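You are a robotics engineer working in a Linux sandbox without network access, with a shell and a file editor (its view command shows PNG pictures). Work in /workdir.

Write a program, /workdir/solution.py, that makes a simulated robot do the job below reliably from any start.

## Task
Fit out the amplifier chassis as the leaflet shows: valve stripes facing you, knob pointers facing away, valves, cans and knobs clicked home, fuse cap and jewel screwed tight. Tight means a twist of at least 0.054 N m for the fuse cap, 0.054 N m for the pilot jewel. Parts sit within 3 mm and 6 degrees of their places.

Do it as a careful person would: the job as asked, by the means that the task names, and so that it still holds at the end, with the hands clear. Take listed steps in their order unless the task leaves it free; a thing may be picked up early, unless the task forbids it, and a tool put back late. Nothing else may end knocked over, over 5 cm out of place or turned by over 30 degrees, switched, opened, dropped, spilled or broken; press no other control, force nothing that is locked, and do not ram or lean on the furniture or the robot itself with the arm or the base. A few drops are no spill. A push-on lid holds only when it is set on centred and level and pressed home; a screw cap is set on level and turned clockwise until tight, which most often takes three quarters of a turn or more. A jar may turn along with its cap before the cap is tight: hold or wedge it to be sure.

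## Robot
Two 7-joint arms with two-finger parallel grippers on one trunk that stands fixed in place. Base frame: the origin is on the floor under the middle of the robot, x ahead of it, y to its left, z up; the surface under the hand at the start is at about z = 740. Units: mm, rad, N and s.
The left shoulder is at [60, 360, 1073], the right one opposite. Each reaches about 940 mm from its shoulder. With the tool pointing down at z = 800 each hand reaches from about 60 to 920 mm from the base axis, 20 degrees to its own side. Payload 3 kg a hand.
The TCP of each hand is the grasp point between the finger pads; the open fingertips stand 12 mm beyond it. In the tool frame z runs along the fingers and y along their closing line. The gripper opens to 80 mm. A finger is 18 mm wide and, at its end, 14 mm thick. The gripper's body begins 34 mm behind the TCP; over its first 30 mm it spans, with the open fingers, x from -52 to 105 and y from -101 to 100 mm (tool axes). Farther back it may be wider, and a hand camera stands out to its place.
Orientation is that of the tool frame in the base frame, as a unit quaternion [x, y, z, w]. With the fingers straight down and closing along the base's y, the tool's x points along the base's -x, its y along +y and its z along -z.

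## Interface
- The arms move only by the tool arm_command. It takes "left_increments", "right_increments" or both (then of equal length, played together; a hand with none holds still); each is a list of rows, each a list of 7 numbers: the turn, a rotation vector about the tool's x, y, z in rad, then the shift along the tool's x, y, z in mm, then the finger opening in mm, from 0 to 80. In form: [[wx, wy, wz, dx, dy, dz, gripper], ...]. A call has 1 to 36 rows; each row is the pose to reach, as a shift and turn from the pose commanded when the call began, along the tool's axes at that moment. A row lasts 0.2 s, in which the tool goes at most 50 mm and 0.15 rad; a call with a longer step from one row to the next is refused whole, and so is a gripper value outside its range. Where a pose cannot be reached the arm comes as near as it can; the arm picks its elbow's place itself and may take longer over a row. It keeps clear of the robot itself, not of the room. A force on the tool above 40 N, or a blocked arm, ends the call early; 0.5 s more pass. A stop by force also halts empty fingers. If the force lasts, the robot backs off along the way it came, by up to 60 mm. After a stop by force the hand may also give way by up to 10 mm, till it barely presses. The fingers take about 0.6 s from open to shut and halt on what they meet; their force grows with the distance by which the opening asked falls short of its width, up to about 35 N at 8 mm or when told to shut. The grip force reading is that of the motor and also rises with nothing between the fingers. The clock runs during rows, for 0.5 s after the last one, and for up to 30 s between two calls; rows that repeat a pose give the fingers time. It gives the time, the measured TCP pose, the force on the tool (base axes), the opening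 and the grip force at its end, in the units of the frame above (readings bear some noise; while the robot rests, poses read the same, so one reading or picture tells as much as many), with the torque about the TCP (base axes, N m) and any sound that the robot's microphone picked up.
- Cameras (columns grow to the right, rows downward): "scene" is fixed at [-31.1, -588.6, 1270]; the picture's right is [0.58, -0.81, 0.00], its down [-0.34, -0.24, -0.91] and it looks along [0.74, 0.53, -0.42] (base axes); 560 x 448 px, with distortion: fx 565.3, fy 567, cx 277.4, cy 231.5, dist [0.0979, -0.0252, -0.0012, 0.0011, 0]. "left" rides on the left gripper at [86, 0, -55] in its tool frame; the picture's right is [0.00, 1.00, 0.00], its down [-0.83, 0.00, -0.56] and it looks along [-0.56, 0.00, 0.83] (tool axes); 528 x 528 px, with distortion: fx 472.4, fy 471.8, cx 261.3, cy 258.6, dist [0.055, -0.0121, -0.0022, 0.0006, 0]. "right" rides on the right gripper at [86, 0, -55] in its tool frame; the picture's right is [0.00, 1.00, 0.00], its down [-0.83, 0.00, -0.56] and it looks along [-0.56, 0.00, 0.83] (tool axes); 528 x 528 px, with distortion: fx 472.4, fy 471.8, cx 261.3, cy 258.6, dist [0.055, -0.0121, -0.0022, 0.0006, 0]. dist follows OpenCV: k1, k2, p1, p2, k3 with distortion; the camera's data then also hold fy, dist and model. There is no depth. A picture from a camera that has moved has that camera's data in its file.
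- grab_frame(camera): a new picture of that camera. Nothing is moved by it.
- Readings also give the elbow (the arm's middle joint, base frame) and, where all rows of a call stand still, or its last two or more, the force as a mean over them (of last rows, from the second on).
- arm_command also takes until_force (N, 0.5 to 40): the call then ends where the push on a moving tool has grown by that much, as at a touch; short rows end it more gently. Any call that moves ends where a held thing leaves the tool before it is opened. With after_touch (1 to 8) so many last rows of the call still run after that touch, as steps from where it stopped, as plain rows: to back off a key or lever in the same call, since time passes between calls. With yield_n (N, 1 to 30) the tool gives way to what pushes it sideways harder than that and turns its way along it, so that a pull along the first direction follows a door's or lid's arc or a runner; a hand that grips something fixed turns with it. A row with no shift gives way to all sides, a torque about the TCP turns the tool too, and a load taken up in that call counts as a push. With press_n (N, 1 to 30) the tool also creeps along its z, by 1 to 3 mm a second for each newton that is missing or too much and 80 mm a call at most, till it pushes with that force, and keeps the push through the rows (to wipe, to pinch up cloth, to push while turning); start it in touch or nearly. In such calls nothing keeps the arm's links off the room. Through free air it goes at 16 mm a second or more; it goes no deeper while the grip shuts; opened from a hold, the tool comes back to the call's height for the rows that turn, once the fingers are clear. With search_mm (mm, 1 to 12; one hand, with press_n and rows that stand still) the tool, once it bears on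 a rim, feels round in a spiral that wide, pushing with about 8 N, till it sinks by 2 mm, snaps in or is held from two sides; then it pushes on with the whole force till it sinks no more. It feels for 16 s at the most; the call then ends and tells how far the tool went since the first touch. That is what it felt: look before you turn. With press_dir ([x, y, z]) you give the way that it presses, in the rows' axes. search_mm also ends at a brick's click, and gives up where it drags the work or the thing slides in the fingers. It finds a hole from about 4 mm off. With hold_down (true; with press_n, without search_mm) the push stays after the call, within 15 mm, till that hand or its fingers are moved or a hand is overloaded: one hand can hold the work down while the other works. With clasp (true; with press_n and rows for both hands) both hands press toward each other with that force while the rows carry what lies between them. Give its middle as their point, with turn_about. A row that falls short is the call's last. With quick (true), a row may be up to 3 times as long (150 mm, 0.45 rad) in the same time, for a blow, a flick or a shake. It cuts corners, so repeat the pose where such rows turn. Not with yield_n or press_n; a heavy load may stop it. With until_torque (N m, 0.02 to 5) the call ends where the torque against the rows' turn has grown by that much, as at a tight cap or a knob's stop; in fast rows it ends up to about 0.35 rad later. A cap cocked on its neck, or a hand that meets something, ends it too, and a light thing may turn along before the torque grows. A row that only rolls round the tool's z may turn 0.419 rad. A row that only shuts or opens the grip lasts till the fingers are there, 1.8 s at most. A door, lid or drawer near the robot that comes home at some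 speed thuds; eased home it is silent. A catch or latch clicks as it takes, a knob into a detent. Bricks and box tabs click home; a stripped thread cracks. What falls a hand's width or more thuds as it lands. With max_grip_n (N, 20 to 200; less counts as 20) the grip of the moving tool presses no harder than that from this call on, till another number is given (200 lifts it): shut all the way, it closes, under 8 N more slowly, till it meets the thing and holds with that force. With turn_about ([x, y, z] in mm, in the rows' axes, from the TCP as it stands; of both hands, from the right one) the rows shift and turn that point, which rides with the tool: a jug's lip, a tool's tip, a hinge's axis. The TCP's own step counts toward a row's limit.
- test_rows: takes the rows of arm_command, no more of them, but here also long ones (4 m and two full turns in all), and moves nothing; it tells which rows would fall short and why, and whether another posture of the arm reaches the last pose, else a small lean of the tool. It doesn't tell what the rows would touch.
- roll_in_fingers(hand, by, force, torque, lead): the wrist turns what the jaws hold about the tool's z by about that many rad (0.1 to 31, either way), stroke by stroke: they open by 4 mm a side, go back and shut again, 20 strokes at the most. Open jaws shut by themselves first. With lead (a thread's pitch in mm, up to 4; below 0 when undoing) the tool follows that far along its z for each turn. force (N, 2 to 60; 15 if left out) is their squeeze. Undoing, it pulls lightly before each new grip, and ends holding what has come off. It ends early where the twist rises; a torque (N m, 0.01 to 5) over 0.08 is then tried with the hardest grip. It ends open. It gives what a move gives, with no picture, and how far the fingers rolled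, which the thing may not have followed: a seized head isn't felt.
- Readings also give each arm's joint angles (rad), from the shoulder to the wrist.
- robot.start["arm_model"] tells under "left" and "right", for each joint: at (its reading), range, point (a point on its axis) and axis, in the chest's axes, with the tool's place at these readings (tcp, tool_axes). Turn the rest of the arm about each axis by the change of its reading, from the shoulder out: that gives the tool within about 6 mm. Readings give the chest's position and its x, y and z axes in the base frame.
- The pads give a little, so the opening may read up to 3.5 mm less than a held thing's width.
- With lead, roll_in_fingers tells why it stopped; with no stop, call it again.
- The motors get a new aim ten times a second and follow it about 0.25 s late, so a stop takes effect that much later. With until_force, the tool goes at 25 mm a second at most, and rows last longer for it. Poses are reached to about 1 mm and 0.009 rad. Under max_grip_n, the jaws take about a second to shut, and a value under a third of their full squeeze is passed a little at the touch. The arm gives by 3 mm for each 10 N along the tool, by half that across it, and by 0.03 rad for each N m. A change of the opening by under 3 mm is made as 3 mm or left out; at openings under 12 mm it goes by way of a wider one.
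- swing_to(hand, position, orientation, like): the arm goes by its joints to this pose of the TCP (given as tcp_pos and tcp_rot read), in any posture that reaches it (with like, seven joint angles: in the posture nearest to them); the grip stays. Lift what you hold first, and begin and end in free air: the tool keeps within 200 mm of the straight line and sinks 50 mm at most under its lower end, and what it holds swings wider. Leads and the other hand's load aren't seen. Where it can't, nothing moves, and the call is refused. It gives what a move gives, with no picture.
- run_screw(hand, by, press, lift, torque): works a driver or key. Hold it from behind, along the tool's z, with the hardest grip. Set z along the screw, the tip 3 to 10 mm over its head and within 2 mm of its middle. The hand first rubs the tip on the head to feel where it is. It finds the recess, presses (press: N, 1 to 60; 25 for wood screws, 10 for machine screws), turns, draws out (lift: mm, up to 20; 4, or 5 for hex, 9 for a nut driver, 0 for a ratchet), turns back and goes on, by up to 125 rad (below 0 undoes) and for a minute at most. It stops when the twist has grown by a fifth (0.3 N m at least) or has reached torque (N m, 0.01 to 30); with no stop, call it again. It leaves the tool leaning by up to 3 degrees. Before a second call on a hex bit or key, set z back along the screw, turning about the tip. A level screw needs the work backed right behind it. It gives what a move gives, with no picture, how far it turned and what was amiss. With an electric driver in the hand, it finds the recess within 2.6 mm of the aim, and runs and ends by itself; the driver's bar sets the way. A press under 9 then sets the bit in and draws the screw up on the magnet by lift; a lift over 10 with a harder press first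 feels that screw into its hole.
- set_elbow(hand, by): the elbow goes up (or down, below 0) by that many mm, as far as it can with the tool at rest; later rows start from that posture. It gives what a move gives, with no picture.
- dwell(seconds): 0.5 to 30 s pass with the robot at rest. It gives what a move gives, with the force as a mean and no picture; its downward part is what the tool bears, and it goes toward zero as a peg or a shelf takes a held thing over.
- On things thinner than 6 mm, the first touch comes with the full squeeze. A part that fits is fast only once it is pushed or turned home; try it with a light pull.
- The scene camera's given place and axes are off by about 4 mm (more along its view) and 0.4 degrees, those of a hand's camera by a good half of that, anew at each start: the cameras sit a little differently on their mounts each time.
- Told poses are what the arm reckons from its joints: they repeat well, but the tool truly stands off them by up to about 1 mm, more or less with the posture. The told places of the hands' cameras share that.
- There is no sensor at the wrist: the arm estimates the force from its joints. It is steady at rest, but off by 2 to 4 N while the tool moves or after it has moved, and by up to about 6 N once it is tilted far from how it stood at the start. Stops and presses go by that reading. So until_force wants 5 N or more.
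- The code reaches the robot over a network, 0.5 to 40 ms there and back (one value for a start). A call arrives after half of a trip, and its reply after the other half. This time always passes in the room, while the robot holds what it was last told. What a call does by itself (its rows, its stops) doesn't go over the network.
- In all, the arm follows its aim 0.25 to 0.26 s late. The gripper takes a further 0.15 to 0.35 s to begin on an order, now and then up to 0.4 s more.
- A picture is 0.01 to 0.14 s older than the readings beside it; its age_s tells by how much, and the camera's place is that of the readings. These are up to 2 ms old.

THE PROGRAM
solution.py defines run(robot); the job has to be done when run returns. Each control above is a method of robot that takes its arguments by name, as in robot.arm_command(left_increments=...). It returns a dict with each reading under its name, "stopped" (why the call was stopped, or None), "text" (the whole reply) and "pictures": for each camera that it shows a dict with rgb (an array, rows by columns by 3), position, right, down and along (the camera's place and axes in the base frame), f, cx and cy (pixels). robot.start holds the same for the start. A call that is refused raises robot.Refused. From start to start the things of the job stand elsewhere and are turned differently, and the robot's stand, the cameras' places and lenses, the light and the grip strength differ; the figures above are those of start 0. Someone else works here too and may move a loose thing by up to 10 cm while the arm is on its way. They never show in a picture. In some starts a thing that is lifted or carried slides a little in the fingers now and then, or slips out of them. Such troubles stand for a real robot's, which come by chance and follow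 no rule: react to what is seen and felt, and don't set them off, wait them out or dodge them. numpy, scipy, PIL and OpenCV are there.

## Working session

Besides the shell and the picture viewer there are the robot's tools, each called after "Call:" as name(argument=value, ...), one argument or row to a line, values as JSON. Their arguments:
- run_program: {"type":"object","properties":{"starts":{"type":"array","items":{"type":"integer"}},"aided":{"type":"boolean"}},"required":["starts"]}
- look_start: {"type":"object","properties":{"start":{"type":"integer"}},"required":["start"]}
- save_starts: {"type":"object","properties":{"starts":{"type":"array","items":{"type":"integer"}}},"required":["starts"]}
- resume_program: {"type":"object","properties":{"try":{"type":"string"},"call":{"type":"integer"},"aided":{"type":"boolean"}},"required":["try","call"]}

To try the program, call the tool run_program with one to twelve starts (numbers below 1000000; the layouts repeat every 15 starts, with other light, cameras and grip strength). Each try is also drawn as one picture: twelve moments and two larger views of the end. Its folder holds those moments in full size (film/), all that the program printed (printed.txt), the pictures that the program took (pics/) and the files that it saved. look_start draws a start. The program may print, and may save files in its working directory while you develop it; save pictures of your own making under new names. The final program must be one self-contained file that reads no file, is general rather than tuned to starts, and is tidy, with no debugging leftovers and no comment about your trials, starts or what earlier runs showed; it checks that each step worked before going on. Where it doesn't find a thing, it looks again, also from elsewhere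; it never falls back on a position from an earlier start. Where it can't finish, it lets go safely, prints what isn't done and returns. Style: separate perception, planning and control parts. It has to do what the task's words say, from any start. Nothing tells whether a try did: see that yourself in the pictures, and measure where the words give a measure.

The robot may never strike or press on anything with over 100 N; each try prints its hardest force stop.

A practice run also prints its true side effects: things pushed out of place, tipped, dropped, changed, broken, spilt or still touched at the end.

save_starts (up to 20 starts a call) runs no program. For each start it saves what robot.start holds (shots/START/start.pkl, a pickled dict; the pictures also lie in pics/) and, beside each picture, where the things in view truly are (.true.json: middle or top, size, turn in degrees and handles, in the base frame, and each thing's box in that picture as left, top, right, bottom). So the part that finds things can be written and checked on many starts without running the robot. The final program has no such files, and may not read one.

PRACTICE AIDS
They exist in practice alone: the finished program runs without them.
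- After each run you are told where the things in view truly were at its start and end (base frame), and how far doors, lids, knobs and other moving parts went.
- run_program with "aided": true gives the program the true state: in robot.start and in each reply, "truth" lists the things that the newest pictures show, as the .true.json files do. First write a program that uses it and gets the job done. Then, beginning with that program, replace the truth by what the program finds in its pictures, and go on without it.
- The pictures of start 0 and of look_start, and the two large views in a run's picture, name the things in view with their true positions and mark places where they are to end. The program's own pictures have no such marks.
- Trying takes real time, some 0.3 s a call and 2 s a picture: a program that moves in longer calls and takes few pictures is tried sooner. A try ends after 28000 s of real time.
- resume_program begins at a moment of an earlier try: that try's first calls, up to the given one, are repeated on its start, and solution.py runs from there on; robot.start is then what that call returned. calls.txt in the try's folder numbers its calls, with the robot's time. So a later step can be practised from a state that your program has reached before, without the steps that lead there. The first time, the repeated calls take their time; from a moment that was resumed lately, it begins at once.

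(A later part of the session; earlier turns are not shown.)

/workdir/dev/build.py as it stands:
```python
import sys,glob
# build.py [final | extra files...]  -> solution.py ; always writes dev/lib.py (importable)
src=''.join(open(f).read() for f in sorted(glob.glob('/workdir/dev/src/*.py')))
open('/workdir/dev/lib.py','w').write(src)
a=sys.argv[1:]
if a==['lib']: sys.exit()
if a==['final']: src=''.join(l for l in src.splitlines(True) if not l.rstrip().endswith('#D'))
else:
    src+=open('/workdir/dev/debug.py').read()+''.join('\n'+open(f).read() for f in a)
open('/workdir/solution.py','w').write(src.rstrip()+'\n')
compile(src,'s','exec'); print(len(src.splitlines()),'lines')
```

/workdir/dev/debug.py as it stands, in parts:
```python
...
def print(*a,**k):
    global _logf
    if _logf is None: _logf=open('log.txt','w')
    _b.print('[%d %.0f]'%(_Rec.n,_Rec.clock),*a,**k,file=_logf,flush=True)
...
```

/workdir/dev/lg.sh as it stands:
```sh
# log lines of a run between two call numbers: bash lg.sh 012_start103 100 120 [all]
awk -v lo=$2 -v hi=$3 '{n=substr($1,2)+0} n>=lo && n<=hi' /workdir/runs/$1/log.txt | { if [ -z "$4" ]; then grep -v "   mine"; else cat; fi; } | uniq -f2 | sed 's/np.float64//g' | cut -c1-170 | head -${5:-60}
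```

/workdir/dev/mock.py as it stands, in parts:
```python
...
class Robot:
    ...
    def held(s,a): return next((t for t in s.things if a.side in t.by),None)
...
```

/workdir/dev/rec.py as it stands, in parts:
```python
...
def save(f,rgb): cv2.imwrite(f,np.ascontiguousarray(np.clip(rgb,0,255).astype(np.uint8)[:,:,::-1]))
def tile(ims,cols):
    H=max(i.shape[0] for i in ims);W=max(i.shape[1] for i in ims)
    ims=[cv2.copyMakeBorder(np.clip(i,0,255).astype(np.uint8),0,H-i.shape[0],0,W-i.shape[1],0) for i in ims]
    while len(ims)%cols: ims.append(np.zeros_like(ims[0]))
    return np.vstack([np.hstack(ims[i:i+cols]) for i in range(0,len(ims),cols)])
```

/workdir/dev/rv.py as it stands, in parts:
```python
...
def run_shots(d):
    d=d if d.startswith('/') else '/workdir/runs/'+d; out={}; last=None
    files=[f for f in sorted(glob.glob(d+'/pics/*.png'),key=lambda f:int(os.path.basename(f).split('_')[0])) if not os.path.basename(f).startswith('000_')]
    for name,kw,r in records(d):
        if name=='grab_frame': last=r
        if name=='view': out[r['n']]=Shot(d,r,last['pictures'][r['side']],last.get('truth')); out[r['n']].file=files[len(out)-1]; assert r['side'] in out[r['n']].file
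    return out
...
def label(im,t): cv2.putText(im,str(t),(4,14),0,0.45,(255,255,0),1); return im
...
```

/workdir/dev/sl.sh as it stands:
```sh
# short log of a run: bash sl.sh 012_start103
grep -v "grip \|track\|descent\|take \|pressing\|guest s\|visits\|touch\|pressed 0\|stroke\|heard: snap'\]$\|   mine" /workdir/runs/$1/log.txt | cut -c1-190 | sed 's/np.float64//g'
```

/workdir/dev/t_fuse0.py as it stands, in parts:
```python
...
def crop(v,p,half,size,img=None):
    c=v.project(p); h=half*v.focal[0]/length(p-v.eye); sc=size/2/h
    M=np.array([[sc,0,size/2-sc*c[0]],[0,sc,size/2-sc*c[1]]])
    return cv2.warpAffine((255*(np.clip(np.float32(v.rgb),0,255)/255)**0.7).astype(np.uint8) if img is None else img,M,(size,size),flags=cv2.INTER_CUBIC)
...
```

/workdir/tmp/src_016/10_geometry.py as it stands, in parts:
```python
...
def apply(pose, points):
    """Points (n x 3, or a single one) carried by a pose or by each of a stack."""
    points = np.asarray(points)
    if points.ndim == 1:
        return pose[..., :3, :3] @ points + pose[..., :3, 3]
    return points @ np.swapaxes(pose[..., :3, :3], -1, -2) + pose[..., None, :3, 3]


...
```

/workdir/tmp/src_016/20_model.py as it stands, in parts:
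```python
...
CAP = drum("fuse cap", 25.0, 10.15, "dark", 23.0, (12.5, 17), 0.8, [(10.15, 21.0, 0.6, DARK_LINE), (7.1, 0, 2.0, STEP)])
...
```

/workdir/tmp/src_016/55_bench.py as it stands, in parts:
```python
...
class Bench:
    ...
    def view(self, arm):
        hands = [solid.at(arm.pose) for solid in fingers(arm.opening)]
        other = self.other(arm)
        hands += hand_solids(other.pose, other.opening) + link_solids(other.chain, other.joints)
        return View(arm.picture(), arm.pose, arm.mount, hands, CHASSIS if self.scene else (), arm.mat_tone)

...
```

```bash
cd /workdir/dev; cat src/34_find.py src/38_scene.py
```

```text
# =============================================================================
# Perception: finding loose parts
# =============================================================================

# Middles and spreads of tones, measured from the tone of the mat.
COLOURS = {
    "mat": ((-0.1, 0.0, 0.0), (0.6, 0.045, 0.05)),
    "wood": ((0.25, 0.38, 0.19), (0.45, 0.05, 0.06)),
    "floor": ((-0.7, 0.39, 0.05), (0.6, 0.055, 0.1)),
    "grey": ((0.1, 0.215, -0.09), (0.9, 0.05, 0.09)),
    "orange": ((0.2, 0.53, 0.68), (0.4, 0.07, 0.17)),
    "red": ((-0.2, 1.3, 0.03), (0.5, 0.3, 0.17)),
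}


def measure_mat_tone(views):
    """The tone that one camera gives to the mat."""
    points = np.stack(grid(np.arange(-165, 150, 6), np.arange(-375, 376, 6), [MAT_LEVEL]), -1)
    tones = np.concatenate([lookup(view.tones, view.project(points[view.shows(points, CHASSIS)])) for view in views])
    green = tones[tones[:, 1] < np.percentile(tones[:, 1], 20) + 0.08]
    return np.median(green, 0)


class Colours:
    """How strongly each pixel of a view speaks for (1) or against (-1) each colour of a part."""

    def __init__(self, view):
        self.view = view
        tones = view.tones - view.mat_tone.astype(np.float32)
        on_mat = length(tones[..., 1:]) < 0.05
        if on_mat.mean() > 0.03:
            tones[..., 0] -= np.clip(np.percentile(tones[on_mat, 0], 60), -0.4, 0.4)
        likely = {name: np.exp(-0.5 * np.sum(((tones - np.float32(middle)) / np.float32(spread)) ** 2, 2))
                  for name, (middle, spread) in COLOURS.items()}
        self.mat, self.wood = likely["mat"], likely["wood"] + likely["floor"]
        self.open = cv2.copyMakeBorder((~view.covered_by(view.hands, 4))[2:-2, 2:-2].astype(np.float32), 2, 2, 2, 2, cv2.BORDER_CONSTANT)
        plain = view.covered_by([LEAFLET, *STANDS, *view.fixed], 2)
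        self.known = plain | (self.open == 0)
        found = {name: likely[name] / (likely[name] + self.mat + self.wood + 0.02) for name in ("grey", "orange", "red")}
        found["dark"] = found["grey"] * np.clip((0.3 - tones[..., 0]) / 0.3, 0, 1)
        found["bright"] = found["grey"] * np.clip((tones[..., 0] - 0.0) / 0.35, 0, 1)
        pixel_area = (length(view.eye - MAT_LEVEL * Z - view.eye * [1, 1, 0]) / axis(view.pose)[2] / view.focal[0]) ** 2
        for name in ("orange", "red"):
            labels = ndimage.label(blur(found[name], 2.0) > 0.4)[0]
            found[name][(np.bincount(labels.ravel())[labels] * pixel_area > 1800) & (labels > 0)] = 0
        self.evidence = {}
        for name, share in found.items():
            evidence = blur(2 * share - 1, 1.2)
            self.evidence[name] = self.open * np.where(plain & (name not in ("orange", "red")), np.minimum(evidence, 0), evidence)
        disc = cv2.getStructuringElement(cv2.MORPH_ELLIPSE, (int(np.clip(13 / np.sqrt(pixel_area), 5, 61)) | 1,) * 2)
        broad = cv2.dilate(cv2.morphologyEx(np.uint8(self.evidence["grey"] > 0), cv2.MORPH_OPEN, disc), np.ones((7, 7))) > 0
        self.evidence["slim"] = np.where(broad, np.minimum(self.evidence["grey"], 0), self.evidence["grey"])

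    def explain(self, solids):
        """Pixels of a part that has been recognised speak for no other."""
        covered = self.view.covered_by(solids, 1)
        self.known |= self.view.covered_by(solids, 4)
        for evidence in self.evidence.values():
            evidence[covered] = np.minimum(evidence[covered], -0.2)


def silhouette(kind, poses, eye):
    """Patches of points on and just round a part, for a stack of poses: (colour, points, weights)."""
    along, sight = axis(poses), unit(eye - apply(poses, kind.middle))
    side = unit(np.cross(along, sight) + 1e-6)
    front = np.cross(side, along)
    cosine, sine = np.sum(along * sight, 1)[:, None], np.sum(front * sight, 1)[:, None]
    facing, margin = np.where(cosine > 0, 1.0, -1.0), 2.5
    sky = 0.5 * np.arctan2(side[:, 2:], front[:, 2:] + 0.1)    # shiny flanks that face down mirror the ground

    def points(heights, across, forward):
        heights, across, forward = np.broadcast_arrays(heights, across, forward + 0 * sine)
        return (origin(poses)[:, None] + heights[..., None] * along[:, None] + across[..., None] * side[:, None]
                + forward[..., None] * front[:, None])

    patches, arc = [], np.radians([-42, -14, 14, 42])
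    for radius, low, high, colour, outer, weight in kind.paint:
        stations = np.linspace(low + 2, high - 2, int((high - low) / 14) + 2)
        area = 50 * outer * (0.3 + 0.7 * sine)
        heights, angles = grid(stations, arc)
        patches.append((colour, points(heights, radius * np.sin(angles + sky), radius * np.cos(angles + sky)), weight * area))
        heights, signs = grid(stations, [-1, 1])
        patches.append((colour, points(heights, signs * (outer + margin), 0.0), -0.45 * area))
    for sign, band in ((1, max(kind.paint, key=lambda b: b[2])), (-1, min(kind.paint, key=lambda b: b[1]))):
        radius, low, high, colour, outer, weight = band
        end, disc = (high if sign > 0 else low), circle(0.7 * radius, np.arange(30, 360, 60))
        patches.append((colour, points(end, disc[:, 0], disc[:, 1]), (60 if sign > 0 and kind is not CAN else 20) * outer * weight * np.maximum(sign * cosine, 0)))
        beyond, reach = (kind.length if sign > 0 else 0) + sign * margin * sine, outer + margin * abs(cosine)
        rim = points(beyond, reach * np.sin(1.3 * arc), -sign * facing * reach * np.cos(1.3 * arc))
        patches.append((colour, rim, -14 * outer + 0 * sine))
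    return patches


def colour_score(kind, poses, colours):
    """How well the colours of the views agree with each pose (-1 to 1), and how many views show it."""
    total, seen = np.zeros(len(poses)), np.zeros(len(poses))
    for colour in colours:
        view = colour.view
        near = np.all(abs(view.project(apply(poses, kind.middle)) - view.centre) < view.centre + 20, 1)
        if not near.any():
            continue
        agree = shown = whole = 0
        for name, points, weight in silhouette(kind, poses[near], view.eye):
            pixels, weight = view.project(points), weight[:, 0]
            agree = agree + weight * lookup(colour.evidence[name], pixels).mean(1)
            shown = shown + abs(weight) * lookup(colour.open, pixels).mean(1)
            whole = whole + abs(weight)
        clear = ~np.any([solid.blocks(view.eye, apply(poses[near], kind.middle) + 8 * Z) for solid in CHASSIS], 0)
        total[near] += clear * agree / whole
        seen[near] += clear * shown / whole
    return total / (seen + 0.25), seen


def support_gaps(kind, poses):
    """How far each half of a part floats above (or sinks into) what it could lie on."""
    gaps = np.min([solid.distance(kind.lowest_line(poses)) for solid in SUPPORTS], 0)
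    upper = kind.profile[:, 1] > kind.length / 2
    return np.stack([gaps[..., ~upper].min(-1), gaps[..., upper].min(-1)], -1)


def set_on_ground(kind, poses):
    points = kind.lowest_line(poses)
    return shift(z=(ground_level(points) - points[..., 2]).max(-1)) @ poses


def colour_peaks(kind, colours, most):
    """Places where the views show a patch of the colour of a part's first band, if it lies and if it stands."""
    radius, low, high, name = kind.paint[0][:4]
    found = []
    for colour in colours:
        under = shift(*(colour.view.eye + axis(colour.view.pose) * (MAT_LEVEL - colour.view.eye[2]) / axis(colour.view.pose)[2]))
        patch, _, points = colour.view.plan_view(colour.evidence[name], shift(z=radius) @ under, 260, 2.0)
        size = min(radius, high - low) / 2.0
        inner = blur(patch, 0.5 * size)
        merit = inner - 0.5 * blur(patch, 1.5 * size)
        crest = sum(merit == cv2.dilate(merit, np.ones(window)) for window in ((1, 5), (5, 1)))
        peaks = (crest >= (1 if high - low > 30 or name == "dark" else 2)) & (inner > 0.0)
        peaks &= (points[..., 0] > TABLE_EDGE - 50) & (points[..., 0] < 300) & (abs(points[..., 1]) < 600)
        rays = points[peaks] - colour.view.eye
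        levels = ground_level(points[peaks])[:, None] + [radius, (low + high) / 2]
        found += list(zip(merit[peaks], colour.view.eye + rays[:, None] * ((levels - colour.view.eye[2]) / rays[:, 2:])[..., None]))
    left, places = np.reshape([place for _, place in sorted(found, key=lambda peak: -peak[0])], (-1, 2, 3)), []
    while len(left) and len(places) < most:
        places.append(left[0])
        left = left[length(left[:, 0] - left[0, 0]) > min(9, 1.5 * radius)]
    return np.reshape(places, (-1, 2, 3))


def first_guesses(kind, colours):
    """Poses of a part lying, leaning or standing at the peaks of its colour."""
    places = colour_peaks(kind, colours, 120 if kind in (POWER, CAN) else 40)
    headings, tilts = grid(np.arange(0, 360, 30 if kind.family == "small" else 15), (90, 42) if kind.length < 40 else (90, 77, 103))
    if kind.family != "valve":
        headings, tilts = np.r_[headings, 0], np.r_[tilts, 0]
    turned = turn(Z, headings) @ turn(Y, tilts) @ shift(z=-np.mean(kind.paint[0][1:3]))
    return set_on_ground(kind, (frame(np.eye(3), places[:, (tilts == 0).astype(int)]) @ turned).reshape(-1, 4, 4))


def holder_poses(kind):
    holders = {"valve": RINGS, "fuse": [FUSE_STAND]}.get(kind.family, [])
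    return np.reshape([shift(x, y, MAT_LEVEL + (kind is not FUSE)) for x, y in holders], (-1, 4, 4))


def distinct(kind, poses, scores, most, apart):
    """Indices of the best poses whose ends lie some way apart."""
    ends, chosen = apply(poses, np.array([0 * Z, kind.length * Z])), []
    for i in np.argsort(-scores):
        if not chosen or length(ends[chosen] - ends[i]).max(1).min() > apart:
            chosen.append(i)
            if len(chosen) == most:
                break
    return chosen


def stands(poses):
    """Whether a part stands on one of its ends."""
    return abs(axis(poses)[..., 2]) > 0.995


def on_its_head(poses):
    return axis(poses)[..., 2] < -0.995


def unsteadiness(kind, poses):
    """0 for a part that rests by itself, 1 if something unknown would have to prop it, more off the table."""
    propped = np.tanh(np.maximum(support_gaps(kind, poses).max(-1) - 1, 0) / 3) * ~stands(poses)
    return propped + np.clip((TABLE_EDGE - kind.length / 5 - apply(poses, kind.middle)[..., 0]) / 3, 0, 9)


def climb(kind, poses, colours):
    """Moves each pose, on the ground, to where the colours agree best with it."""
    along, across, swing, tip = grid(*[(0, -1, 1)] * 4)
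    lever = np.degrees(2 / max(kind.length, 1.5 * kind.width))
    for size in (5, 3.5, 2.5, 1.5, 1):
        centred = frame_along(Z, axis(poses), apply(poses, kind.middle))[:, None]
        lying = ~stands(poses)[:, None]
        moves = shift(size * along, size * across) @ turn(Z, size * lever * swing) @ turn(Y, size * lever * tip * lying)
        moved = set_on_ground(kind, centred @ moves @ inverse(centred) @ poses[:, None])
        scores = colour_score(kind, moved.reshape(-1, 4, 4), colours)[0].reshape(len(poses), -1)
        scores -= 0.12 * unsteadiness(kind, moved)
        poses = moved[np.arange(len(poses)), scores.argmax(1)]
    return poses, scores.max(1)


def resting(kind, pose):
    """A prior: the part stays near a pose, and most likely touches what it lies on."""
    if stands(pose):
        return near_to(pose, kind, np.array([6.0, 6.0, 0.1]), 1.5 if kind.family == "valve" else 0.1)
    loose = near_to(pose, kind, np.array([6.0, 6.0, 4.0]), 12.0)
    return lambda poses: np.c_[loose(poses), 5 * np.tanh(support_gaps(kind, poses) / 2.5)]


def upended(kind, pose):
    return pose @ shift(z=kind.length) @ FLIP


@dataclass(eq=False)
class Sighting:
    kind: Kind
    pose: np.ndarray
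    colour: float
    edges: float
    seen: float

    @property
    def score(self):
        usual = stands(self.pose) == (self.kind is not CAN) and not on_its_head(self.pose)
        return 0.5 * self.colour + self.edges + 0.05 * usual - 0.06 * unsteadiness(self.kind, self.pose) - 0.15 * self.astray

    @property
    def astray(self):
        """For the fuse, which is easily imagined in any slim thing: how far it is from its stand (0 to 1)."""
        return min(length(origin(self.pose)[:2] - FUSE_STAND) / 250, 1) if self.kind is FUSE else 0


def best_views(views, point, most):
    views = [view for view in views if view.shows(point[None])[0]]
    return sorted(views, key=lambda view: length(view.eye - point))[:most]


def settle(kind, pose, colours):
    """Fits a part's edges, starting from a pose, and rates the result."""
    views = best_views([colour.view for colour in colours], apply(pose, kind.middle) + 8 * Z, 3)
    shifts = np.linspace(-1, 1, 15) * np.clip(kind.length / 9, 4, 8)
    swings = [0] if stands(pose) else np.linspace(-1, 1, 9) * np.clip(600 / kind.length, 7, 20)
    about = frame_along(Z, axis(pose), apply(pose, kind.middle))
    pose = search_edges(kind, pose, views, about, (shifts, shifts, [0], [0], [0], swings))
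    pose, edges = fit_edges(kind, pose, views, resting(kind, pose))
    colour, seen = colour_score(kind, pose[None], colours)
    return Sighting(kind, pose, colour[0], edges, seen[0])


def sight_kind(kind, colours, expected, count):
    """Candidates for the parts of one kind, starting also from the poses where some are expected."""
    poses = first_guesses(kind, colours)
    if len(poses):
        scores = colour_score(kind, poses, colours)[0] - 0.08 * unsteadiness(kind, poses)
        poses = poses[distinct(kind, poses, scores, 6 * count + 8, 12)]
        poses, scores = climb(kind, poses, colours)
        poses = [poses[i] for i in distinct(kind, poses, scores, 3 * count + 3, 8) if scores[i] > 0.12]
    poses = [*poses, *expected]
    if kind.family == "small":
        poses = [*poses, *[set_on_ground(kind, shift(*apply(pose, kind.middle))) for pose in poses if not stands(pose)]]
    poses = [*poses, *[upended(kind, pose) for pose in poses if kind in (POWER, CAN) or kind in (KNOB, CAP) and stands(pose)]]
    held = holder_poses(kind)
    held = held[colour_score(kind, held, colours)[0] > -0.1] if len(held) else held
    return [settle(kind, pose, colours) for pose in [*poses, *held]]


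def overlap(a, b):
    """How deep two parts would reach into each other."""
    spine = apply(a.pose, np.linspace(0.15, 0.85, 7)[:, None] * Z * a.kind.length)
    return a.kind.width / 2 - min(solid.at(b.pose).distance(spine).min() for solid in b.kind.body)


def find_parts(colours, counts, expected, thorough):
    """The best sightings that do not share their room, no more of each kind than there are.

    Large and plain ones are taken first.  A faint one counts where a part was expected, or in a thorough search."""
    def credible(sighting, floor):
        middle = apply(sighting.pose, sighting.kind.middle)
        awaited = any(part.kind is sighting.kind and length(part.middle - middle) < 15 for part in expected)
        return sighting.score > floor and (awaited or sighting.score > (0.66 if not thorough else 0.55 * (sighting.astray > 0.02)))

    chosen = []
    for kinds, floor in (([RECTIFIER, PREAMP, POWER, CAN], 0.52), ([JEWEL, KNOB, CAP], 0.52), (KINDS, 0.33)):
        wanted = counts if thorough or floor > 0.5 else {kind: sum(part.kind is kind for part in expected) for kind in kinds}
        missing = {kind: wanted[kind] - sum(c.kind is kind for c in chosen) for kind in kinds}
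        sightings = [sighting for kind, count in missing.items() if count > 0
                     for sighting in sight_kind(kind, colours, [p.pose for p in expected if p.kind is kind], count)]
        ALL.extend(sightings)  #D
        for sighting in sorted(sightings, key=lambda s: -s.score):
            if (credible(sighting, floor) and missing[sighting.kind] > 0
                    and all(max(overlap(sighting, c), overlap(c, sighting)) < 11 for c in chosen)):
                chosen.append(sighting)
                missing[sighting.kind] -= 1
                for colour in colours:
                    colour.explain([solid.at(sighting.pose) for solid in sighting.kind.body])
    return chosen
ALL=[]  #D


# =============================================================================
# Perception: what is known of the bench
# =============================================================================

@dataclass(eq=False)
class Part:
    """A part at a pose or, while it is held, at a grip (its pose in the tool frame)."""
    kind: Kind
    pose: np.ndarray
    grip: np.ndarray = None
    marked: bool = False        # whether its mark has been seen; if not, +x is where it most likely is
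    unseen: np.ndarray = field(default_factory=lambda: np.ones(len(AZIMUTHS), bool))

    def solids(self, pose=None):
        return [solid.at(self.pose if pose is None else pose) for solid in self.kind.body]

    @property
    def middle(self):
        return apply(self.pose, self.kind.middle)

    def roll(self, degrees):
        self.pose = self.pose @ turn(Z, degrees)
        self.grip = None if self.grip is None else self.grip @ turn(Z, degrees)
        self.unseen = np.roll(self.unseen, -int(round(degrees)))

    def read_mark(self, views):
        """Turns the part's frame to its mark if the views show it, and tells whether they do."""
        if self.kind not in MARKED:
            return False
        found = [(find_pointer if self.kind is KNOB else find_stripe)(self.pose, view) for view in views]
        azimuth, squarely, _ = max(found, key=lambda f: f[1])
        examined = np.any([f[2] for f in found], 0)
        if azimuth is not None:
            self.marked, self.unseen = True, abs(wrap(AZIMUTHS - azimuth)) < 20
            self.roll(azimuth)
            return True
        self.unseen &= ~examined
        if not self.unseen.any():
            self.marked, self.unseen = False, ~examined
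        if not self.marked and self.unseen.any() and not self.unseen.all():
            depth = ndimage.distance_transform_edt(np.tile(self.unseen, 3))[len(AZIMUTHS):-len(AZIMUTHS)]
            self.roll(AZIMUTHS[depth.argmax()])
        return False


class Scene:
    """The loose parts, the fitted ones and the clutter."""

    BEYOND = [Solid.box((362, -1500, -110), (600, 1500, 400))] + [
        Solid.box((TABLE_EDGE, side * 600, -110), (600, side * 1500, 20)) for side in (-1, 1)]

    def __init__(self):
        self.loose, self.fitted, self.clutter = [], {}, Clutter()

    def installed(self):
        return [solid for part in self.fitted.values() for solid in part.solids()]

    def obstacles(self, *without):
        loose = [solid for part in self.loose if part not in without for solid in part.solids()]
        return FIXTURES + self.BEYOND + self.clutter.footprints + self.installed() + loose

    def around(self, seat):
        """The obstacles to a hand at a seat: all but what the part goes on to."""
        return [solid for solid in self.obstacles() if length(solid.bounds.mean(0)[:2] - origin(seat.pose)[:2]) > 1]

    def outstanding(self, kind):
        return sum(seat.kind is kind and seat not in self.fitted for seat in SEATS)

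    def missing(self):
        """How many parts are neither fitted nor known to lie somewhere."""
        return len(SEATS) - len(self.fitted) - len(self.loose)

    def update(self, views, survey=False):
        """Takes in what the views show: finds anew the parts that they cover and keeps the rest."""
        def covered(part):
            spine = apply(part.pose, np.linspace(0.1, 0.9, 5)[:, None] * Z * part.kind.length) + Z * part.kind.width / 3
            return survey or max(view.shows(spine).mean() for view in views) > 0.9

        expected = [part for part in self.loose if covered(part)]
        kept = [part for part in self.loose if part not in expected]
        colours = [Colours(view) for view in views]
        for colour in colours:
            colour.explain([solid for part in kept for solid in part.solids()] + self.installed())
        counts = {kind: self.outstanding(kind) for kind in KINDS}
        sightings = find_parts(colours, counts, expected, survey)
        fresh = [Part(sighting.kind, sighting.pose) for sighting in sightings]
        fresh = [part for part in fresh if covered(part) and all(overlap(part, other) < 11 for other in kept)]
        for kind in KINDS:
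            surplus = sum(part.kind is kind for part in fresh + kept) - counts[kind]
            for _ in range(surplus):
                newcomers = [p for p in fresh if p.kind is kind]
                kept.remove(min((p for p in kept if p.kind is kind), key=lambda p: min(length(p.middle - n.middle) for n in newcomers)))
        self.loose = kept + fresh
        self.clutter.update(colours, self.loose)
        return fresh
```

```bash
cd /workdir/dev; for s in 0 9; do echo "#### $s"; bash sl.sh 016_start$s | grep -v elbow | cut -c1-130 | tail -n +4 | head -48; done
```

```text
#### 0
[53 117] PICK ('right', 's2 p-160 r-90', (34.3), 'cost 7.6 effort 5.2')
[71 148] LEFT [-0.01, 0.92, -0.4]
[75 155] PICK ('right', 's12 p90 r180', (34.3), 'cost 6.6 effort 4.0')
[94 184] LEFT [-0.87, 0.49, 0.0]
[116 235] PICK ('left', 's18 p-75 r0', (34.3), 'cost 5.4 effort 2.5')
[134 269] LEFT [-0.87, 0.5, 0.0]
[139 280] PICK ('left', 's18 p-75 r-0', (34.3), 'cost 5.8 effort 2.5')
[157 312] LEFT [0.3, 0.17, 0.94]
[163 326] PICK ('right', 's30 p0 r120', (20.0), 'cost 1.6 effort 0.0')
[176 345] DROPPED
[176 345] ===== mains fuse at (-10, -150)
[202 400] PICK None
[202 400] DRAG None
[202 400] mains fuse at (-10, -150): the mains fuse cannot be got at
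[206 413] PICK None
[206 413] DRAG None
[206 413] mains fuse at (-10, -150): the mains fuse cannot be got at
[210 433] PICK None
[210 433] DRAG None
[210 433] mains fuse at (-10, -150): the mains fuse cannot be got at
[214 445] PICK None
[214 445] DRAG None
[214 445] mains fuse at (-10, -150): the mains fuse cannot be got at
[218 462] PICK None
[218 462] DRAG None
[218 462] mains fuse at (-10, -150): the mains fuse cannot be got at
[222 481] PICK None
[222 481] DRAG None
[222 481] mains fuse at (-10, -150): the mains fuse cannot be got at
[226 501] PICK ('right', 's6 p-90 r-0', (15.0), 'cost 10.4 effort 1.2')
[279 583] SEATED mains fuse at (-10, -150) agree 0.36 off [-0.8 -0.7 -0.5] tilt 0.4 yaw 0.0
[279 583] ===== fuse cap at (-10, -150)
[283 592] PICK ('right', 's23 p0 r30', (34.3), 'cost 1.1 effort 0.0')
[342 652] fuse cap at (-10, -150): the fuse cap at (-10, -150) does not go in
[392 696] fuse cap at (-10, -150): the fuse cap at (-10, -150) does not go in
[403 715] PICK ('right', 's23 p0 r-60', (34.3), 'cost 1.3 effort 0.0')
[462 780] fuse cap at (-10, -150): the fuse cap at (-10, -150) does not go in
[512 824] fuse cap at (-10, -150): the fuse cap at (-10, -150) does not go in
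[525 843] PICK ('left', 's2 p-144 r0', (34.3), 'cost 7.4 effort 4.6')
[548 901] PICK ('right', 's17 p-90 r0', (34.3), 'cost 6.5 effort 4.0')
[558 922] GAVE UP fuse cap at (-10, -150)
[566 934] real 1820 cpu 193 peak MB 362
#### 9
[53 109] PICK ('right', 's2 p-144 r-60', (34.3), 'cost 7.5 effort 4.6')
[74 149] LEFT [-0.49, -0.85, -0.21]
[79 159] PICK ('left', 's18 p-75 r0', (34.3), 'cost 5.3 effort 2.5')
[99 204] LEFT [-0.87, 0.5, -0.01]
[104 214] PICK ('left', 's12 p90 r180', (34.3), 'cost 6.7 effort 4.0')
[124 251] LEFT [-1.0, 0.0, -0.0]
[130 269] PICK ('right', 's18 p-75 r-0', (34.3), 'cost 5.4 effort 2.5')
[146 299] LEFT [0.17, -0.29, 0.94]
[150 308] PICK ('left', 's30 p0 r120', (20.0), 'cost 1.6 effort 0.0')
[164 333] DROPPED
[164 333] ===== mains fuse at (-10, -150)
[189 389] PICK None
[189 389] DRAG None
[189 389] mains fuse at (-10, -150): the mains fuse cannot be got at
[193 411] PICK None
[193 411] DRAG None
[193 411] mains fuse at (-10, -150): the mains fuse cannot be got at
[198 434] PICK ('left', 's6 p-90 r-0', (11.0), 'cost 7.3 effort 1.2')
[251 523] SEATED mains fuse at (-10, -150) agree 0.38 off [-0.4  0.2 -0.3] tilt 0.3 yaw 0.0
[251 523] ===== fuse cap at (-10, -150)
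[256 532] PICK ('left', 's23 p0 r90', (34.3), 'cost 1.2 effort 0.0')
[317 600] fuse cap at (-10, -150): the fuse cap at (-10, -150) does not go in
[367 644] fuse cap at (-10, -150): the fuse cap at (-10, -150) does not go in
[380 665] PICK ('left', 's23 p0 r90', (34.3), 'cost 1.2 effort 0.0')
[440 728] fuse cap at (-10, -150): the fuse cap at (-10, -150) does not go in
[490 773] fuse cap at (-10, -150): the fuse cap at (-10, -150) does not go in
[502 793] PICK ('left', 's23 p0 r90', (34.3), 'cost 1.2 effort 0.0')
[562 856] fuse cap at (-10, -150): the fuse cap at (-10, -150) does not go in
[612 900] fuse cap at (-10, -150): the fuse cap at (-10, -150) does not go in
[620 914] GAVE UP fuse cap at (-10, -150)
[621 917] real 1815 cpu 130 peak MB 357
```

```bash
cd /workdir/dev; for s in 5 7; do echo "#### $s"; bash sl.sh 016_start$s | grep -v elbow | cut -c1-130 | awk '/DROPPED/{f=1} f' | head -34; done
```

```text
#### 5
[115 223] DROPPED
[115 223] ===== mains fuse at (-10, -150)
[138 283] PICK None
[138 283] DRAG None
[138 283] mains fuse at (-10, -150): the mains fuse cannot be got at
[142 299] PICK None
[142 299] DRAG None
[142 299] mains fuse at (-10, -150): the mains fuse cannot be got at
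[146 313] PICK None
[146 313] DRAG None
[146 313] mains fuse at (-10, -150): the mains fuse cannot be got at
[150 325] PICK None
[150 325] DRAG None
[150 325] mains fuse at (-10, -150): the mains fuse cannot be got at
[154 340] PICK None
[154 340] DRAG None
[154 340] mains fuse at (-10, -150): the mains fuse cannot be got at
[158 354] PICK None
[158 354] DRAG None
[158 354] mains fuse at (-10, -150): the mains fuse cannot be got at
[162 364] PICK None
[162 364] DRAG None
[162 364] mains fuse at (-10, -150): the mains fuse cannot be got at
[166 376] PICK None
[166 376] DRAG None
[166 376] mains fuse at (-10, -150): the mains fuse cannot be got at
[170 387] PICK None
[170 387] DRAG None
[170 387] mains fuse at (-10, -150): the mains fuse cannot be got at
[174 399] PICK None
[174 399] DRAG None
[174 399] mains fuse at (-10, -150): the mains fuse cannot be got at
[178 408] PICK None
[178 408] DRAG None
#### 7
[114 224] DROPPED
[114 224] ===== mains fuse at (-10, -150)
[115 227]    >> arm_command ['hardest press of base, trunk or arm so far: 34 N']
[117 229]    >> arm_command ['hardest press of base, trunk or arm so far: 34 N']
[119 230]    >> arm_command ['hardest press of base, trunk or arm so far: 34 N']
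[121 232]    >> arm_command ['hardest press of base, trunk or arm so far: 34 N']
[123 236]    >> arm_command ['hardest press of base, trunk or arm so far: 34 N']
[124 238]    >> arm_command ['hardest press of base, trunk or arm so far: 34 N']
[126 240]    >> arm_command ['hardest press of base, trunk or arm so far: 34 N']
[128 243]    >> arm_command ['hardest press of base, trunk or arm so far: 34 N']
[130 244]    >> arm_command ['hardest press of base, trunk or arm so far: 34 N']
[132 261]    >> arm_command ['hardest press of base, trunk or arm so far: 34 N']
[133 265]    >> arm_command ['hardest press of base, trunk or arm so far: 34 N']
[135 270]    >> arm_command ['hardest press of base, trunk or arm so far: 34 N']
[136 270] PICK None
[136 270] DRAG None
[136 270] mains fuse at (-10, -150): the mains fuse cannot be got at
[137 286]    >> arm_command ['hardest press of base, trunk or arm so far: 34 N']
[139 291]    >> arm_command ['hardest press of base, trunk or arm so far: 34 N']
[140 291] PICK None
[140 291] DRAG None
[140 291] mains fuse at (-10, -150): the mains fuse cannot be got at
[141 306]    >> arm_command ['hardest press of base, trunk or arm so far: 34 N']
[143 311]    >> arm_command ['hardest press of base, trunk or arm so far: 34 N']
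[144 311] PICK None
[144 311] DRAG None
[144 311] mains fuse at (-10, -150): the mains fuse cannot be got at
[145 324]    >> arm_command ['hardest press of base, trunk or arm so far: 34 N']
[147 329]    >> arm_command ['hardest press of base, trunk or arm so far: 34 N']
[148 329] PICK None
[148 329] DRAG None
[148 329] mains fuse at (-10, -150): the mains fuse cannot be got at
[149 342]    >> arm_command ['hardest press of base, trunk or arm so far: 34 N']
[151 347]    >> arm_command ['hardest press of base, trunk or arm so far: 34 N']
```

```bash
cd /workdir/dev; bash lg.sh 016_start0 262 345 all 50; echo; bash lg.sh 016_start9 240 300 all 30; echo; bash lg.sh 016_start7 100 116 all 20
```

```text
[264 563] take right mains fuse opening 5.3
[269 570] grip right 1 agree 0.60 moved [-0.2  0.2  0.4] 2.0 deg s30 p-2 r0
[269 570]    mine mains [-110.   -15.2  108.5] ax [-0.01, -0.84, 0.54] mk ?90 | err [0.  0.1 0.8] true yaw -16.0 tilt 121 my tilt 57
[271 575] grip right 1 agree 0.40 moved [-0.5 -0.  -0.3] 0.8 deg s30 p-1 r0
[271 575]    mine mains [  -9.  -149.2   46.3] ax [0.01, 0.01, 1.0] mk ?-150 | err [ 0.7 -0.1  0.6] true yaw 91.0 tilt 178 my tilt 1
[276 580] touch at 0.0 nudge (0, 0) [2.6 0.5 2. ]
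[279 583] SEATED mains fuse at (-10, -150) agree 0.36 off [-0.8 -0.7 -0.5] tilt 0.4 yaw 0.0
[279 583]    mine mains [ -10.7 -150.7   14.5] ax [0.01, 0.0, 1.0] mk ?0 | err [-1.  -0.5 -0.2] true yaw 91.0 tilt 180 my tilt 0
[279 583] ===== fuse cap at (-10, -150)
[283 592]    mine fuse [-140.9 -240.9  -40.5] ax [-0.0, -0.0, 1.0] mk ?-38 | err [-0.4 -0.5  0.8] true yaw 29.0 tilt 180 my tilt 0
[283 592] PICK ('right', 's23 p0 r30', (34.3), 'cost 1.1 effort 0.0')
[286 597] track agree 0.44 colour 0.48 moved [ 0.  -0.  -0.1]
[290 602] descent short 0.6
[291 603] take right fuse cap opening 19.4
[293 606] grip right 1 agree 0.53 moved [-0.1  0.1 -0.5] 6.1 deg s22 p6 r30
[293 606]    mine fuse [-101.8 -240.2   30.1] ax [-0.1, 0.02, 0.99] mk ?-38 | err [-0.3  0.1  0.4] true yaw 29.0 tilt 180 my tilt 6
[295 610] grip right 1 agree 0.65 moved [-0.2 -0.1  0.3] 0.2 deg s23 p6 r30
[295 610]    mine fuse [  -9.3 -150.5   55.6] ax [-0.0, 0.0, 1.0] mk ?-120 | err [0.4 0.6 0.9] true yaw -32.0 tilt 174 my tilt 0
[300 614] touch at 20.2 nudge (0, 0) [-0.9 -0.   0.6]
[302 616] grip right 1 agree 0.64 moved [-0.2  0.1  0.2] 0.1 deg s23 p5 r30
[302 616]    mine fuse [ -10.5 -150.6   55.4] ax [-0.0, -0.0, 1.0] mk ?-120 | err [ 0.2  0.6 -0.3] true yaw -32.0 tilt 174 my tilt 0
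[307 621] touch at 20.4 nudge (1, 0) [-0.3 -1.1  1.3]
[309 622] grip right 1 agree 0.63 moved [-0.1 -0.   0.1] 0.3 deg s23 p6 r30
[309 622]    mine fuse [  -9.1 -150.6   55.1] ax [0.0, 0.0, 1.0] mk ?-120 | err [0.6 0.6 0.3] true yaw -32.0 tilt 174 my tilt 0
[313 626] touch at 20.3 nudge (-1, 0) [ 0.  -0.5  1.9]
[315 627] grip right 1 agree 0.64 moved [-0.2  0.1  0.2] 0.4 deg s23 p5 r30
[315 627]    mine fuse [  -9.5 -148.5   54.9] ax [0.0, -0.01, 1.0] mk ?-120 | err [0.2 0.7 0.1] true yaw -32.0 tilt 174 my tilt 1
[320 632] touch at 19.8 nudge (0, 1) [ 0.  -0.7  1. ]
[322 634] grip right 1 agree 0.64 moved [-0.1 -0.1  0.1] 0.1 deg s23 p6 r30
[322 634]    mine fuse [  -8.9 -149.9   55.4] ax [0.0, 0.0, 1.0] mk ?-120 | err [-0.2  1.3 -0.4] true yaw -32.0 tilt 174 my tilt 0
[327 638] touch at 19.9 nudge (0, -1) [-0.4  0.2  1.3]
[329 640] grip right 1 agree 0.64 moved [-0.1  0.1  0.1] 0.1 deg s23 p5 r30
[329 640]    mine fuse [ -11.2 -150.1   55.2] ax [0.0, -0.0, 1.0] mk ?-120 | err [-0.5  1.  -0.5] true yaw -32.0 tilt 174 my tilt 0
[334 645] touch at 19.7 nudge (2, 0) [-0.4  0.1  1.3]
[336 646] grip right 1 agree 0.64 moved [-0.  0.  0.] 0.5 deg s23 p6 r30
[336 646]    mine fuse [  -9.7 -152.9   54.5] ax [-0.0, 0.01, 1.0] mk ?-120 | err [-0.   1.2 -0.2] true yaw -32.0 tilt 175 my tilt 1
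[341 651] touch at 20.1 nudge (-2, 0) [-0.7  0.6  2.1]
[342 652] fuse cap at (-10, -150): the fuse cap at (-10, -150) does not go in
[344 653] grip right 1 agree 0.64 moved [-0.1 -0.   0.1] 0.2 deg s23 p6 r30
[344 653]    mine fuse [  -9.6 -149.5   56.1] ax [0.01, -0.0, 1.0] mk ?-120 | err [ 0.1  1.7 -0.6] true yaw -32.0 tilt 174 my tilt 0

[241 511] grip left 1 agree 0.61 moved [2.  0.1 0.7] 6.7 deg s31 p7 r-0
[241 511]    mine mains [-109.3  -87.1  111. ] ax [0.01, 0.72, 0.7] mk ?-90 | err [-0.1 -0.8  3.1] true yaw -174.0 tilt 131 my tilt 46
[243 514] grip left 1 agree 0.50 moved [-0.5  0.1  0.2] 1.5 deg s31 p5 r-0
[243 514]    mine mains [  -9.5 -149.5   46.2] ax [-0.02, -0.02, 1.0] mk ?-150 | err [-2.6 -0.7  1.4] true yaw 130.0 tilt 177 my tilt 1
[248 520] touch at 1.6 nudge (0, 0) [ 1.6 -2.1  0.5]
[251 523] SEATED mains fuse at (-10, -150) agree 0.38 off [-0.4  0.2 -0.3] tilt 0.3 yaw 0.0
[251 523]    mine mains [ -10.3 -149.9   14.7] ax [0.0, -0.0, 1.0] mk ?0 | err [ 0.5 -1.  -0.3] true yaw 130.0 tilt 180 my tilt 0
[251 523] ===== fuse cap at (-10, -150)
[255 532] elbow left rise 17 off [-0.07, 0.0, 0.11, 0.0, -0.09, 0.0, 0.05] moved [0.22, 0.3]
[256 532]    mine fuse [-117.7 -340.4  -40.5] ax [-0.0, 0.0, 1.0] mk ?-0 | err [ 3.3 -1.6  0.5] true yaw -15.0 tilt 180 my tilt 0
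[256 532] PICK ('left', 's23 p0 r90', (34.3), 'cost 1.2 effort 0.0')
[259 542] track agree 0.45 colour 0.40 moved [ 0.4  0.5 -0.1]
[263 546] descent short 0.5
[264 547] take left fuse cap opening 19.8
[266 549] grip left 1 agree 0.56 moved [-0.7  0.1 -0.2] 4.1 deg s22 p4 r90
[266 549]    mine fuse [ -97.5 -339.9   29.2] ax [0.0, -0.07, 1.0] mk ?-0 | err [-0.5 -0.6  0.3] true yaw -14.0 tilt 180 my tilt 4
[268 556] elbow left rise 9 off [0.1, 0.0, -0.1, 0.0, 0.06, -0.01, -0.04] moved [0.37, 0.0]
[269 556] grip left 1 agree 0.58 moved [-0.1 -0.   0.1] 0.1 deg s22 p4 r90
[269 556]    mine fuse [  -9.  -150.5   56.6] ax [0.0, -0.0, 1.0] mk ?145 | err [-0.1  0.4 -0.2] true yaw 131.0 tilt 176 my tilt 0
[274 562] touch at 20.1 nudge (0, 0) [ 0.2 -0.6  1.9]
[276 563] grip left 1 agree 0.58 moved [-0.1  0.   0. ] 0.1 deg s22 p4 r90
[276 563]    mine fuse [  -9.7 -150.2   55.3] ax [-0.0, -0.0, 1.0] mk ?145 | err [ 0.2 -0.3 -0.6] true yaw 131.0 tilt 176 my tilt 0
[281 568] touch at 19.8 nudge (1, 0) [0.7 0.4 0.5]
[283 569] grip left 1 agree 0.57 moved [-0.1  0.   0.1] 0.2 deg s23 p4 r90
[283 569]    mine fuse [ -10.9 -150.9   55. ] ax [0.01, -0.01, 1.0] mk ?145 | err [ 0.  -0.  -0.9] true yaw 131.0 tilt 176 my tilt 0
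[288 574] touch at 20.1 nudge (-1, 0) [ 2.5 -1.3  2. ]
[290 575] grip left 1 agree 0.58 moved [-0.1  0.   0.1] 0.4 deg s23 p4 r90
[290 575]    mine fuse [  -8.6 -148.1   55.3] ax [-0.01, -0.0, 1.0] mk ?145 | err [ 0.3 -0.2 -0.6] true yaw 131.0 tilt 176 my tilt 1
[295 580] touch at 19.7 nudge (0, 1) [ 2.1 -0.6  2.5]
[297 581] grip left 1 agree 0.57 moved [-0. -0.  0.] 0.3 deg s23 p4 r90

[100 196]    >> arm_command ['hardest press of base, trunk or arm so far: 34 N']
[103 199]    mine mains [  30.8 -245.3  -37. ] ax [0.0, 0.0, 1.0] mk ?-0 | err [ 0.2 -0.3  0.6] true yaw -90.0 tilt 0 my tilt 0
[103 199] PICK ('right', 's30 p0 r-120', (20.0), 'cost 1.8 effort 0.0')
[104 206]    >> arm_command ['hardest press of base, trunk or arm so far: 34 N']
[106 212] track agree 0.27 colour 0.30 moved [0.3 0.8 0.5]
[107 213]    >> arm_command ['hardest press of base, trunk or arm so far: 34 N']
[108 215] descent short 0.7
[109 216]    >> arm_command ['hardest press of base, trunk or arm so far: 34 N']
[109 216] take right mains fuse opening 5.2
[110 218]    >> arm_command ['hardest press of base, trunk or arm so far: 34 N']
[111 218] grip right 1 agree 0.50 moved [0.6 0.1 0.8] 0.6 deg s31 p-1 r-120
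[111 218]    mine mains [  30.8 -245.9   32.1] ax [0.0, -0.02, 1.0] mk ?0 | err [0.2 0.  0.7] true yaw -90.0 tilt 1 my tilt 1
[112 220]    >> arm_command ['hardest press of base, trunk or arm so far: 34 N']
[114 224] DROPPED
[114 224] ===== mains fuse at (-10, -150)
[115 227]    >> arm_command ['hardest press of base, trunk or arm so far: 34 N']
```

```bash
cd /workdir/dev; cat rv.py | head -60; cat t_head.py; cat t_fuse0.py
```

```text
from ds import *
import json,functools
class Shot:
    def __init__(s,d,meta,pic,truth): s.__dict__.update(meta); s.dir=d; s.pic=pic; s.truth=truth or []
    def view(s):
        p=dict(s.pic); p['rgb']=cv2.imread(s.file)[:,:,::-1].copy()
        hands=[f.at(s.tool) for f in fingers(s.opening)]+hand_solids(*s.other)
        return View(p,s.tool,s.mount,hands,CHASSIS,s.mat_tone)
    def true(s,name,near):
        T=[t for t in s.truth if t['name']==name]
        if not T: return None
        t=dict(min(T,key=lambda t:length(apply(s.base,np.array(t['centre'],float))-near))); t['c']=apply(s.base,np.array(t['centre'],float))
        C=[c for c in s.truth if c['name']=='amplifier chassis']
        if C: t['cc']=apply(turn(Z,heading(s.base)),np.array(t['centre'])-C[0]['centre'])+[-2,0,6]
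        return t
@functools.cache
def run_shots(d):
    d=d if d.startswith('/') else '/workdir/runs/'+d; out={}; last=None
    files=[f for f in sorted(glob.glob(d+'/pics/*.png'),key=lambda f:int(os.path.basename(f).split('_')[0])) if not os.path.basename(f).startswith('000_')]
    for name,kw,r in records(d):
        if name=='grab_frame': last=r
        if name=='view': out[r['n']]=Shot(d,r,last['pictures'][r['side']],last.get('truth')); out[r['n']].file=files[len(out)-1]; assert r['side'] in out[r['n']].file
    return out
def draw(v,kind,pose,size=528,col=(0,255,0),mark=True):
    im=(255*(np.clip(v.rgb,0,255)/255)**0.75).astype(np.uint8).copy()
    if pose is not None:
        P=apply(pose,contour(kind,apply(inverse(pose),v.eye))[0])
        for u in v.project(P)[v.shows(P)]: cv2.circle(im,(int(u[0]+.5),int(u[1]+.5)),1,col,-1)
        if mark:
            u=v.project(apply(pose,np.array([17,0,12.]) if kind.family=='valve' else np.array([13,0,18.]))); cv2.circle(im,(int(u[0]),int(u[1])),4,(255,0,255),1)
    return cv2.resize(im,(size,size),interpolation=cv2.INTER_AREA)
def label(im,t): cv2.putText(im,str(t),(4,14),0,0.45,(255,255,0),1); return im
if __name__=='__main__':
    import sys
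    size=int(sys.argv[1]); cols=int(sys.argv[2]); ims=[]
    for a in sys.argv[3:]:
        if 'start' in a: S=run_shots(a); continue
        s=S[int(a)]; v=s.view(); k=p=None
        if s.held: k=KN[s.held[0][1]]; p=s.held[0][3]@s.held[0][2]
        ims.append(label(draw(v,k,p,size),f'{a} {s.side}'))
    save('/workdir/tmp/m.png',tile(ims,cols))
from rv import *
import sys
for run in sys.argv[1:]:
    S=run_shots(run); L=open(f'/workdir/runs/{run}/log.txt').read().split('\n')
    for i,l in enumerate(L):
        if '] PICK' in l and ('mine pointer' in L[i-1] or 'mine fuse' in L[i-1]):
            n=int(l[1:].split()[0]); kind=KNOB if 'pointer' in L[i-1] else CAP
            p=np.array([float(x) for x in L[i-1].split('[')[2].split(']')[0].split()]); ns=[m for m in S if m<=n][-2:]
            cols=[Colours(S[m].view()) for m in ns]; loose=S[ns[0]].loose
            exp=[pose for k,pose in loose if KN[k] is kind and length(apply(pose,kind.middle)-p)<30]
            F=sorted([s for s in sight_kind(kind,cols,exp,1) if length(apply(s.pose,kind.middle)-p)<12],key=lambda s:-s.score)
            best=lambda f:max([s.score for s in F if f(s)],default=0); a=axis(F[0].pose)
            print(run[-3:],n,kind.name[:4],'up %.2f head %.2f lying %.2f rev %.2f'%(best(lambda s:axis(s.pose)[2]>.995),best(lambda s:on_its_head(s.pose)),best(lambda s:not stands(s.pose)),best(lambda s:axis(s.pose)@a<-0.8)),L[i-1].split('mk')[1][:5],L[i-1].split('true')[-1])
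from rv import *
import re
def fuse_case(st):
    run='015_start%d'%st; L=open(f'/workdir/runs/{run}/log.txt').read().split('\n'); S=run_shots(run)
    sv=[int(l[1:].split()[0]) for l in L if 'SURVEY' in l]; cl=[(int(l[1:].split()[0]),l) for l in L if 'CLOSE' in l]
    p=np.array([float(x) for x in cl[-1][1].split('[')[-1].strip(']').split()])
    return S,[S[n] for n in S if sv[0]<n<=sv[1]],[S[n] for n in S if sv[1]<n<=cl[0][0]],[S[n] for n in S if n>cl[-1][0]],p
def crop(v,p,half,size,img=None):
    c=v.project(p); h=half*v.focal[0]/length(p-v.eye); sc=size/2/h
    M=np.array([[sc,0,size/2-sc*c[0]],[0,sc,size/2-sc*c[1]]])
    return cv2.warpAffine((255*(np.clip(np.float32(v.rgb),0,255)/255)**0.7).astype(np.uint8) if img is None else img,M,(size,size),flags=cv2.INTER_CUBIC)
if __name__=='__main__':
  ims=[]
  for st in (0,1,5,6,7,12,13):
    S,a,b,c,p=fuse_case(st)
    for s in [a[1],a[2],a[3],c[0]]:
        v=s.view(); C=Colours(v)
        ims.append(label(crop(v,p,40,150),st))
        e=np.stack([C.evidence['grey']*127+128,C.mat*255,C.wood*255],2).clip(0,255).astype(np.uint8)
        ims.append(crop(v,p,40,150,e))
  save('/workdir/tmp/m.png',tile(ims,8))
```

```bash
cd /workdir/dev; cat > t_cap.py <<'E'
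from t_fuse0 import *
import sys
ims=[]
for run,ns,p in [('016_start0',(281,283,286,293,295),(-140.9,-240.9,-40.5)),('016_start9',(254,256,259,266,269),(-117.7,-340.4,-40.5)),('016_start2',(312,314,317,0,0),None)]:
    S=run_shots(run); print(run,[n for n in S if ns[0]-3<=n<=max(ns)+8])
    if p is None:
        l=[l for l in open(f'/workdir/runs/{run}/log.txt') if l.startswith('[314') and 'mine' in l][0]; p=[float(x) for x in l.split('[')[2].split(']')[0].split()]
    for n in [n for n in S if ns[0]-2<=n][:5]:
        s=S[n]; v=s.view(); q=np.array(p)
        if s.held: q=apply(s.held[0][3]@s.held[0][2],CAP.middle)
        ims.append(label(crop(v,q,26,230),n))
save('/workdir/tmp/m.png',tile(ims,5))
E
rm -f ../tmp/m.png; python3 build.py lib; OMP_NUM_THREADS=1 python3 t_cap.py
```

```text
016_start0 [279, 281, 283, 286, 293, 295, 302]
016_start9 [251, 253, 256, 259, 266, 269, 276]
016_start2 [312, 314, 319]
```

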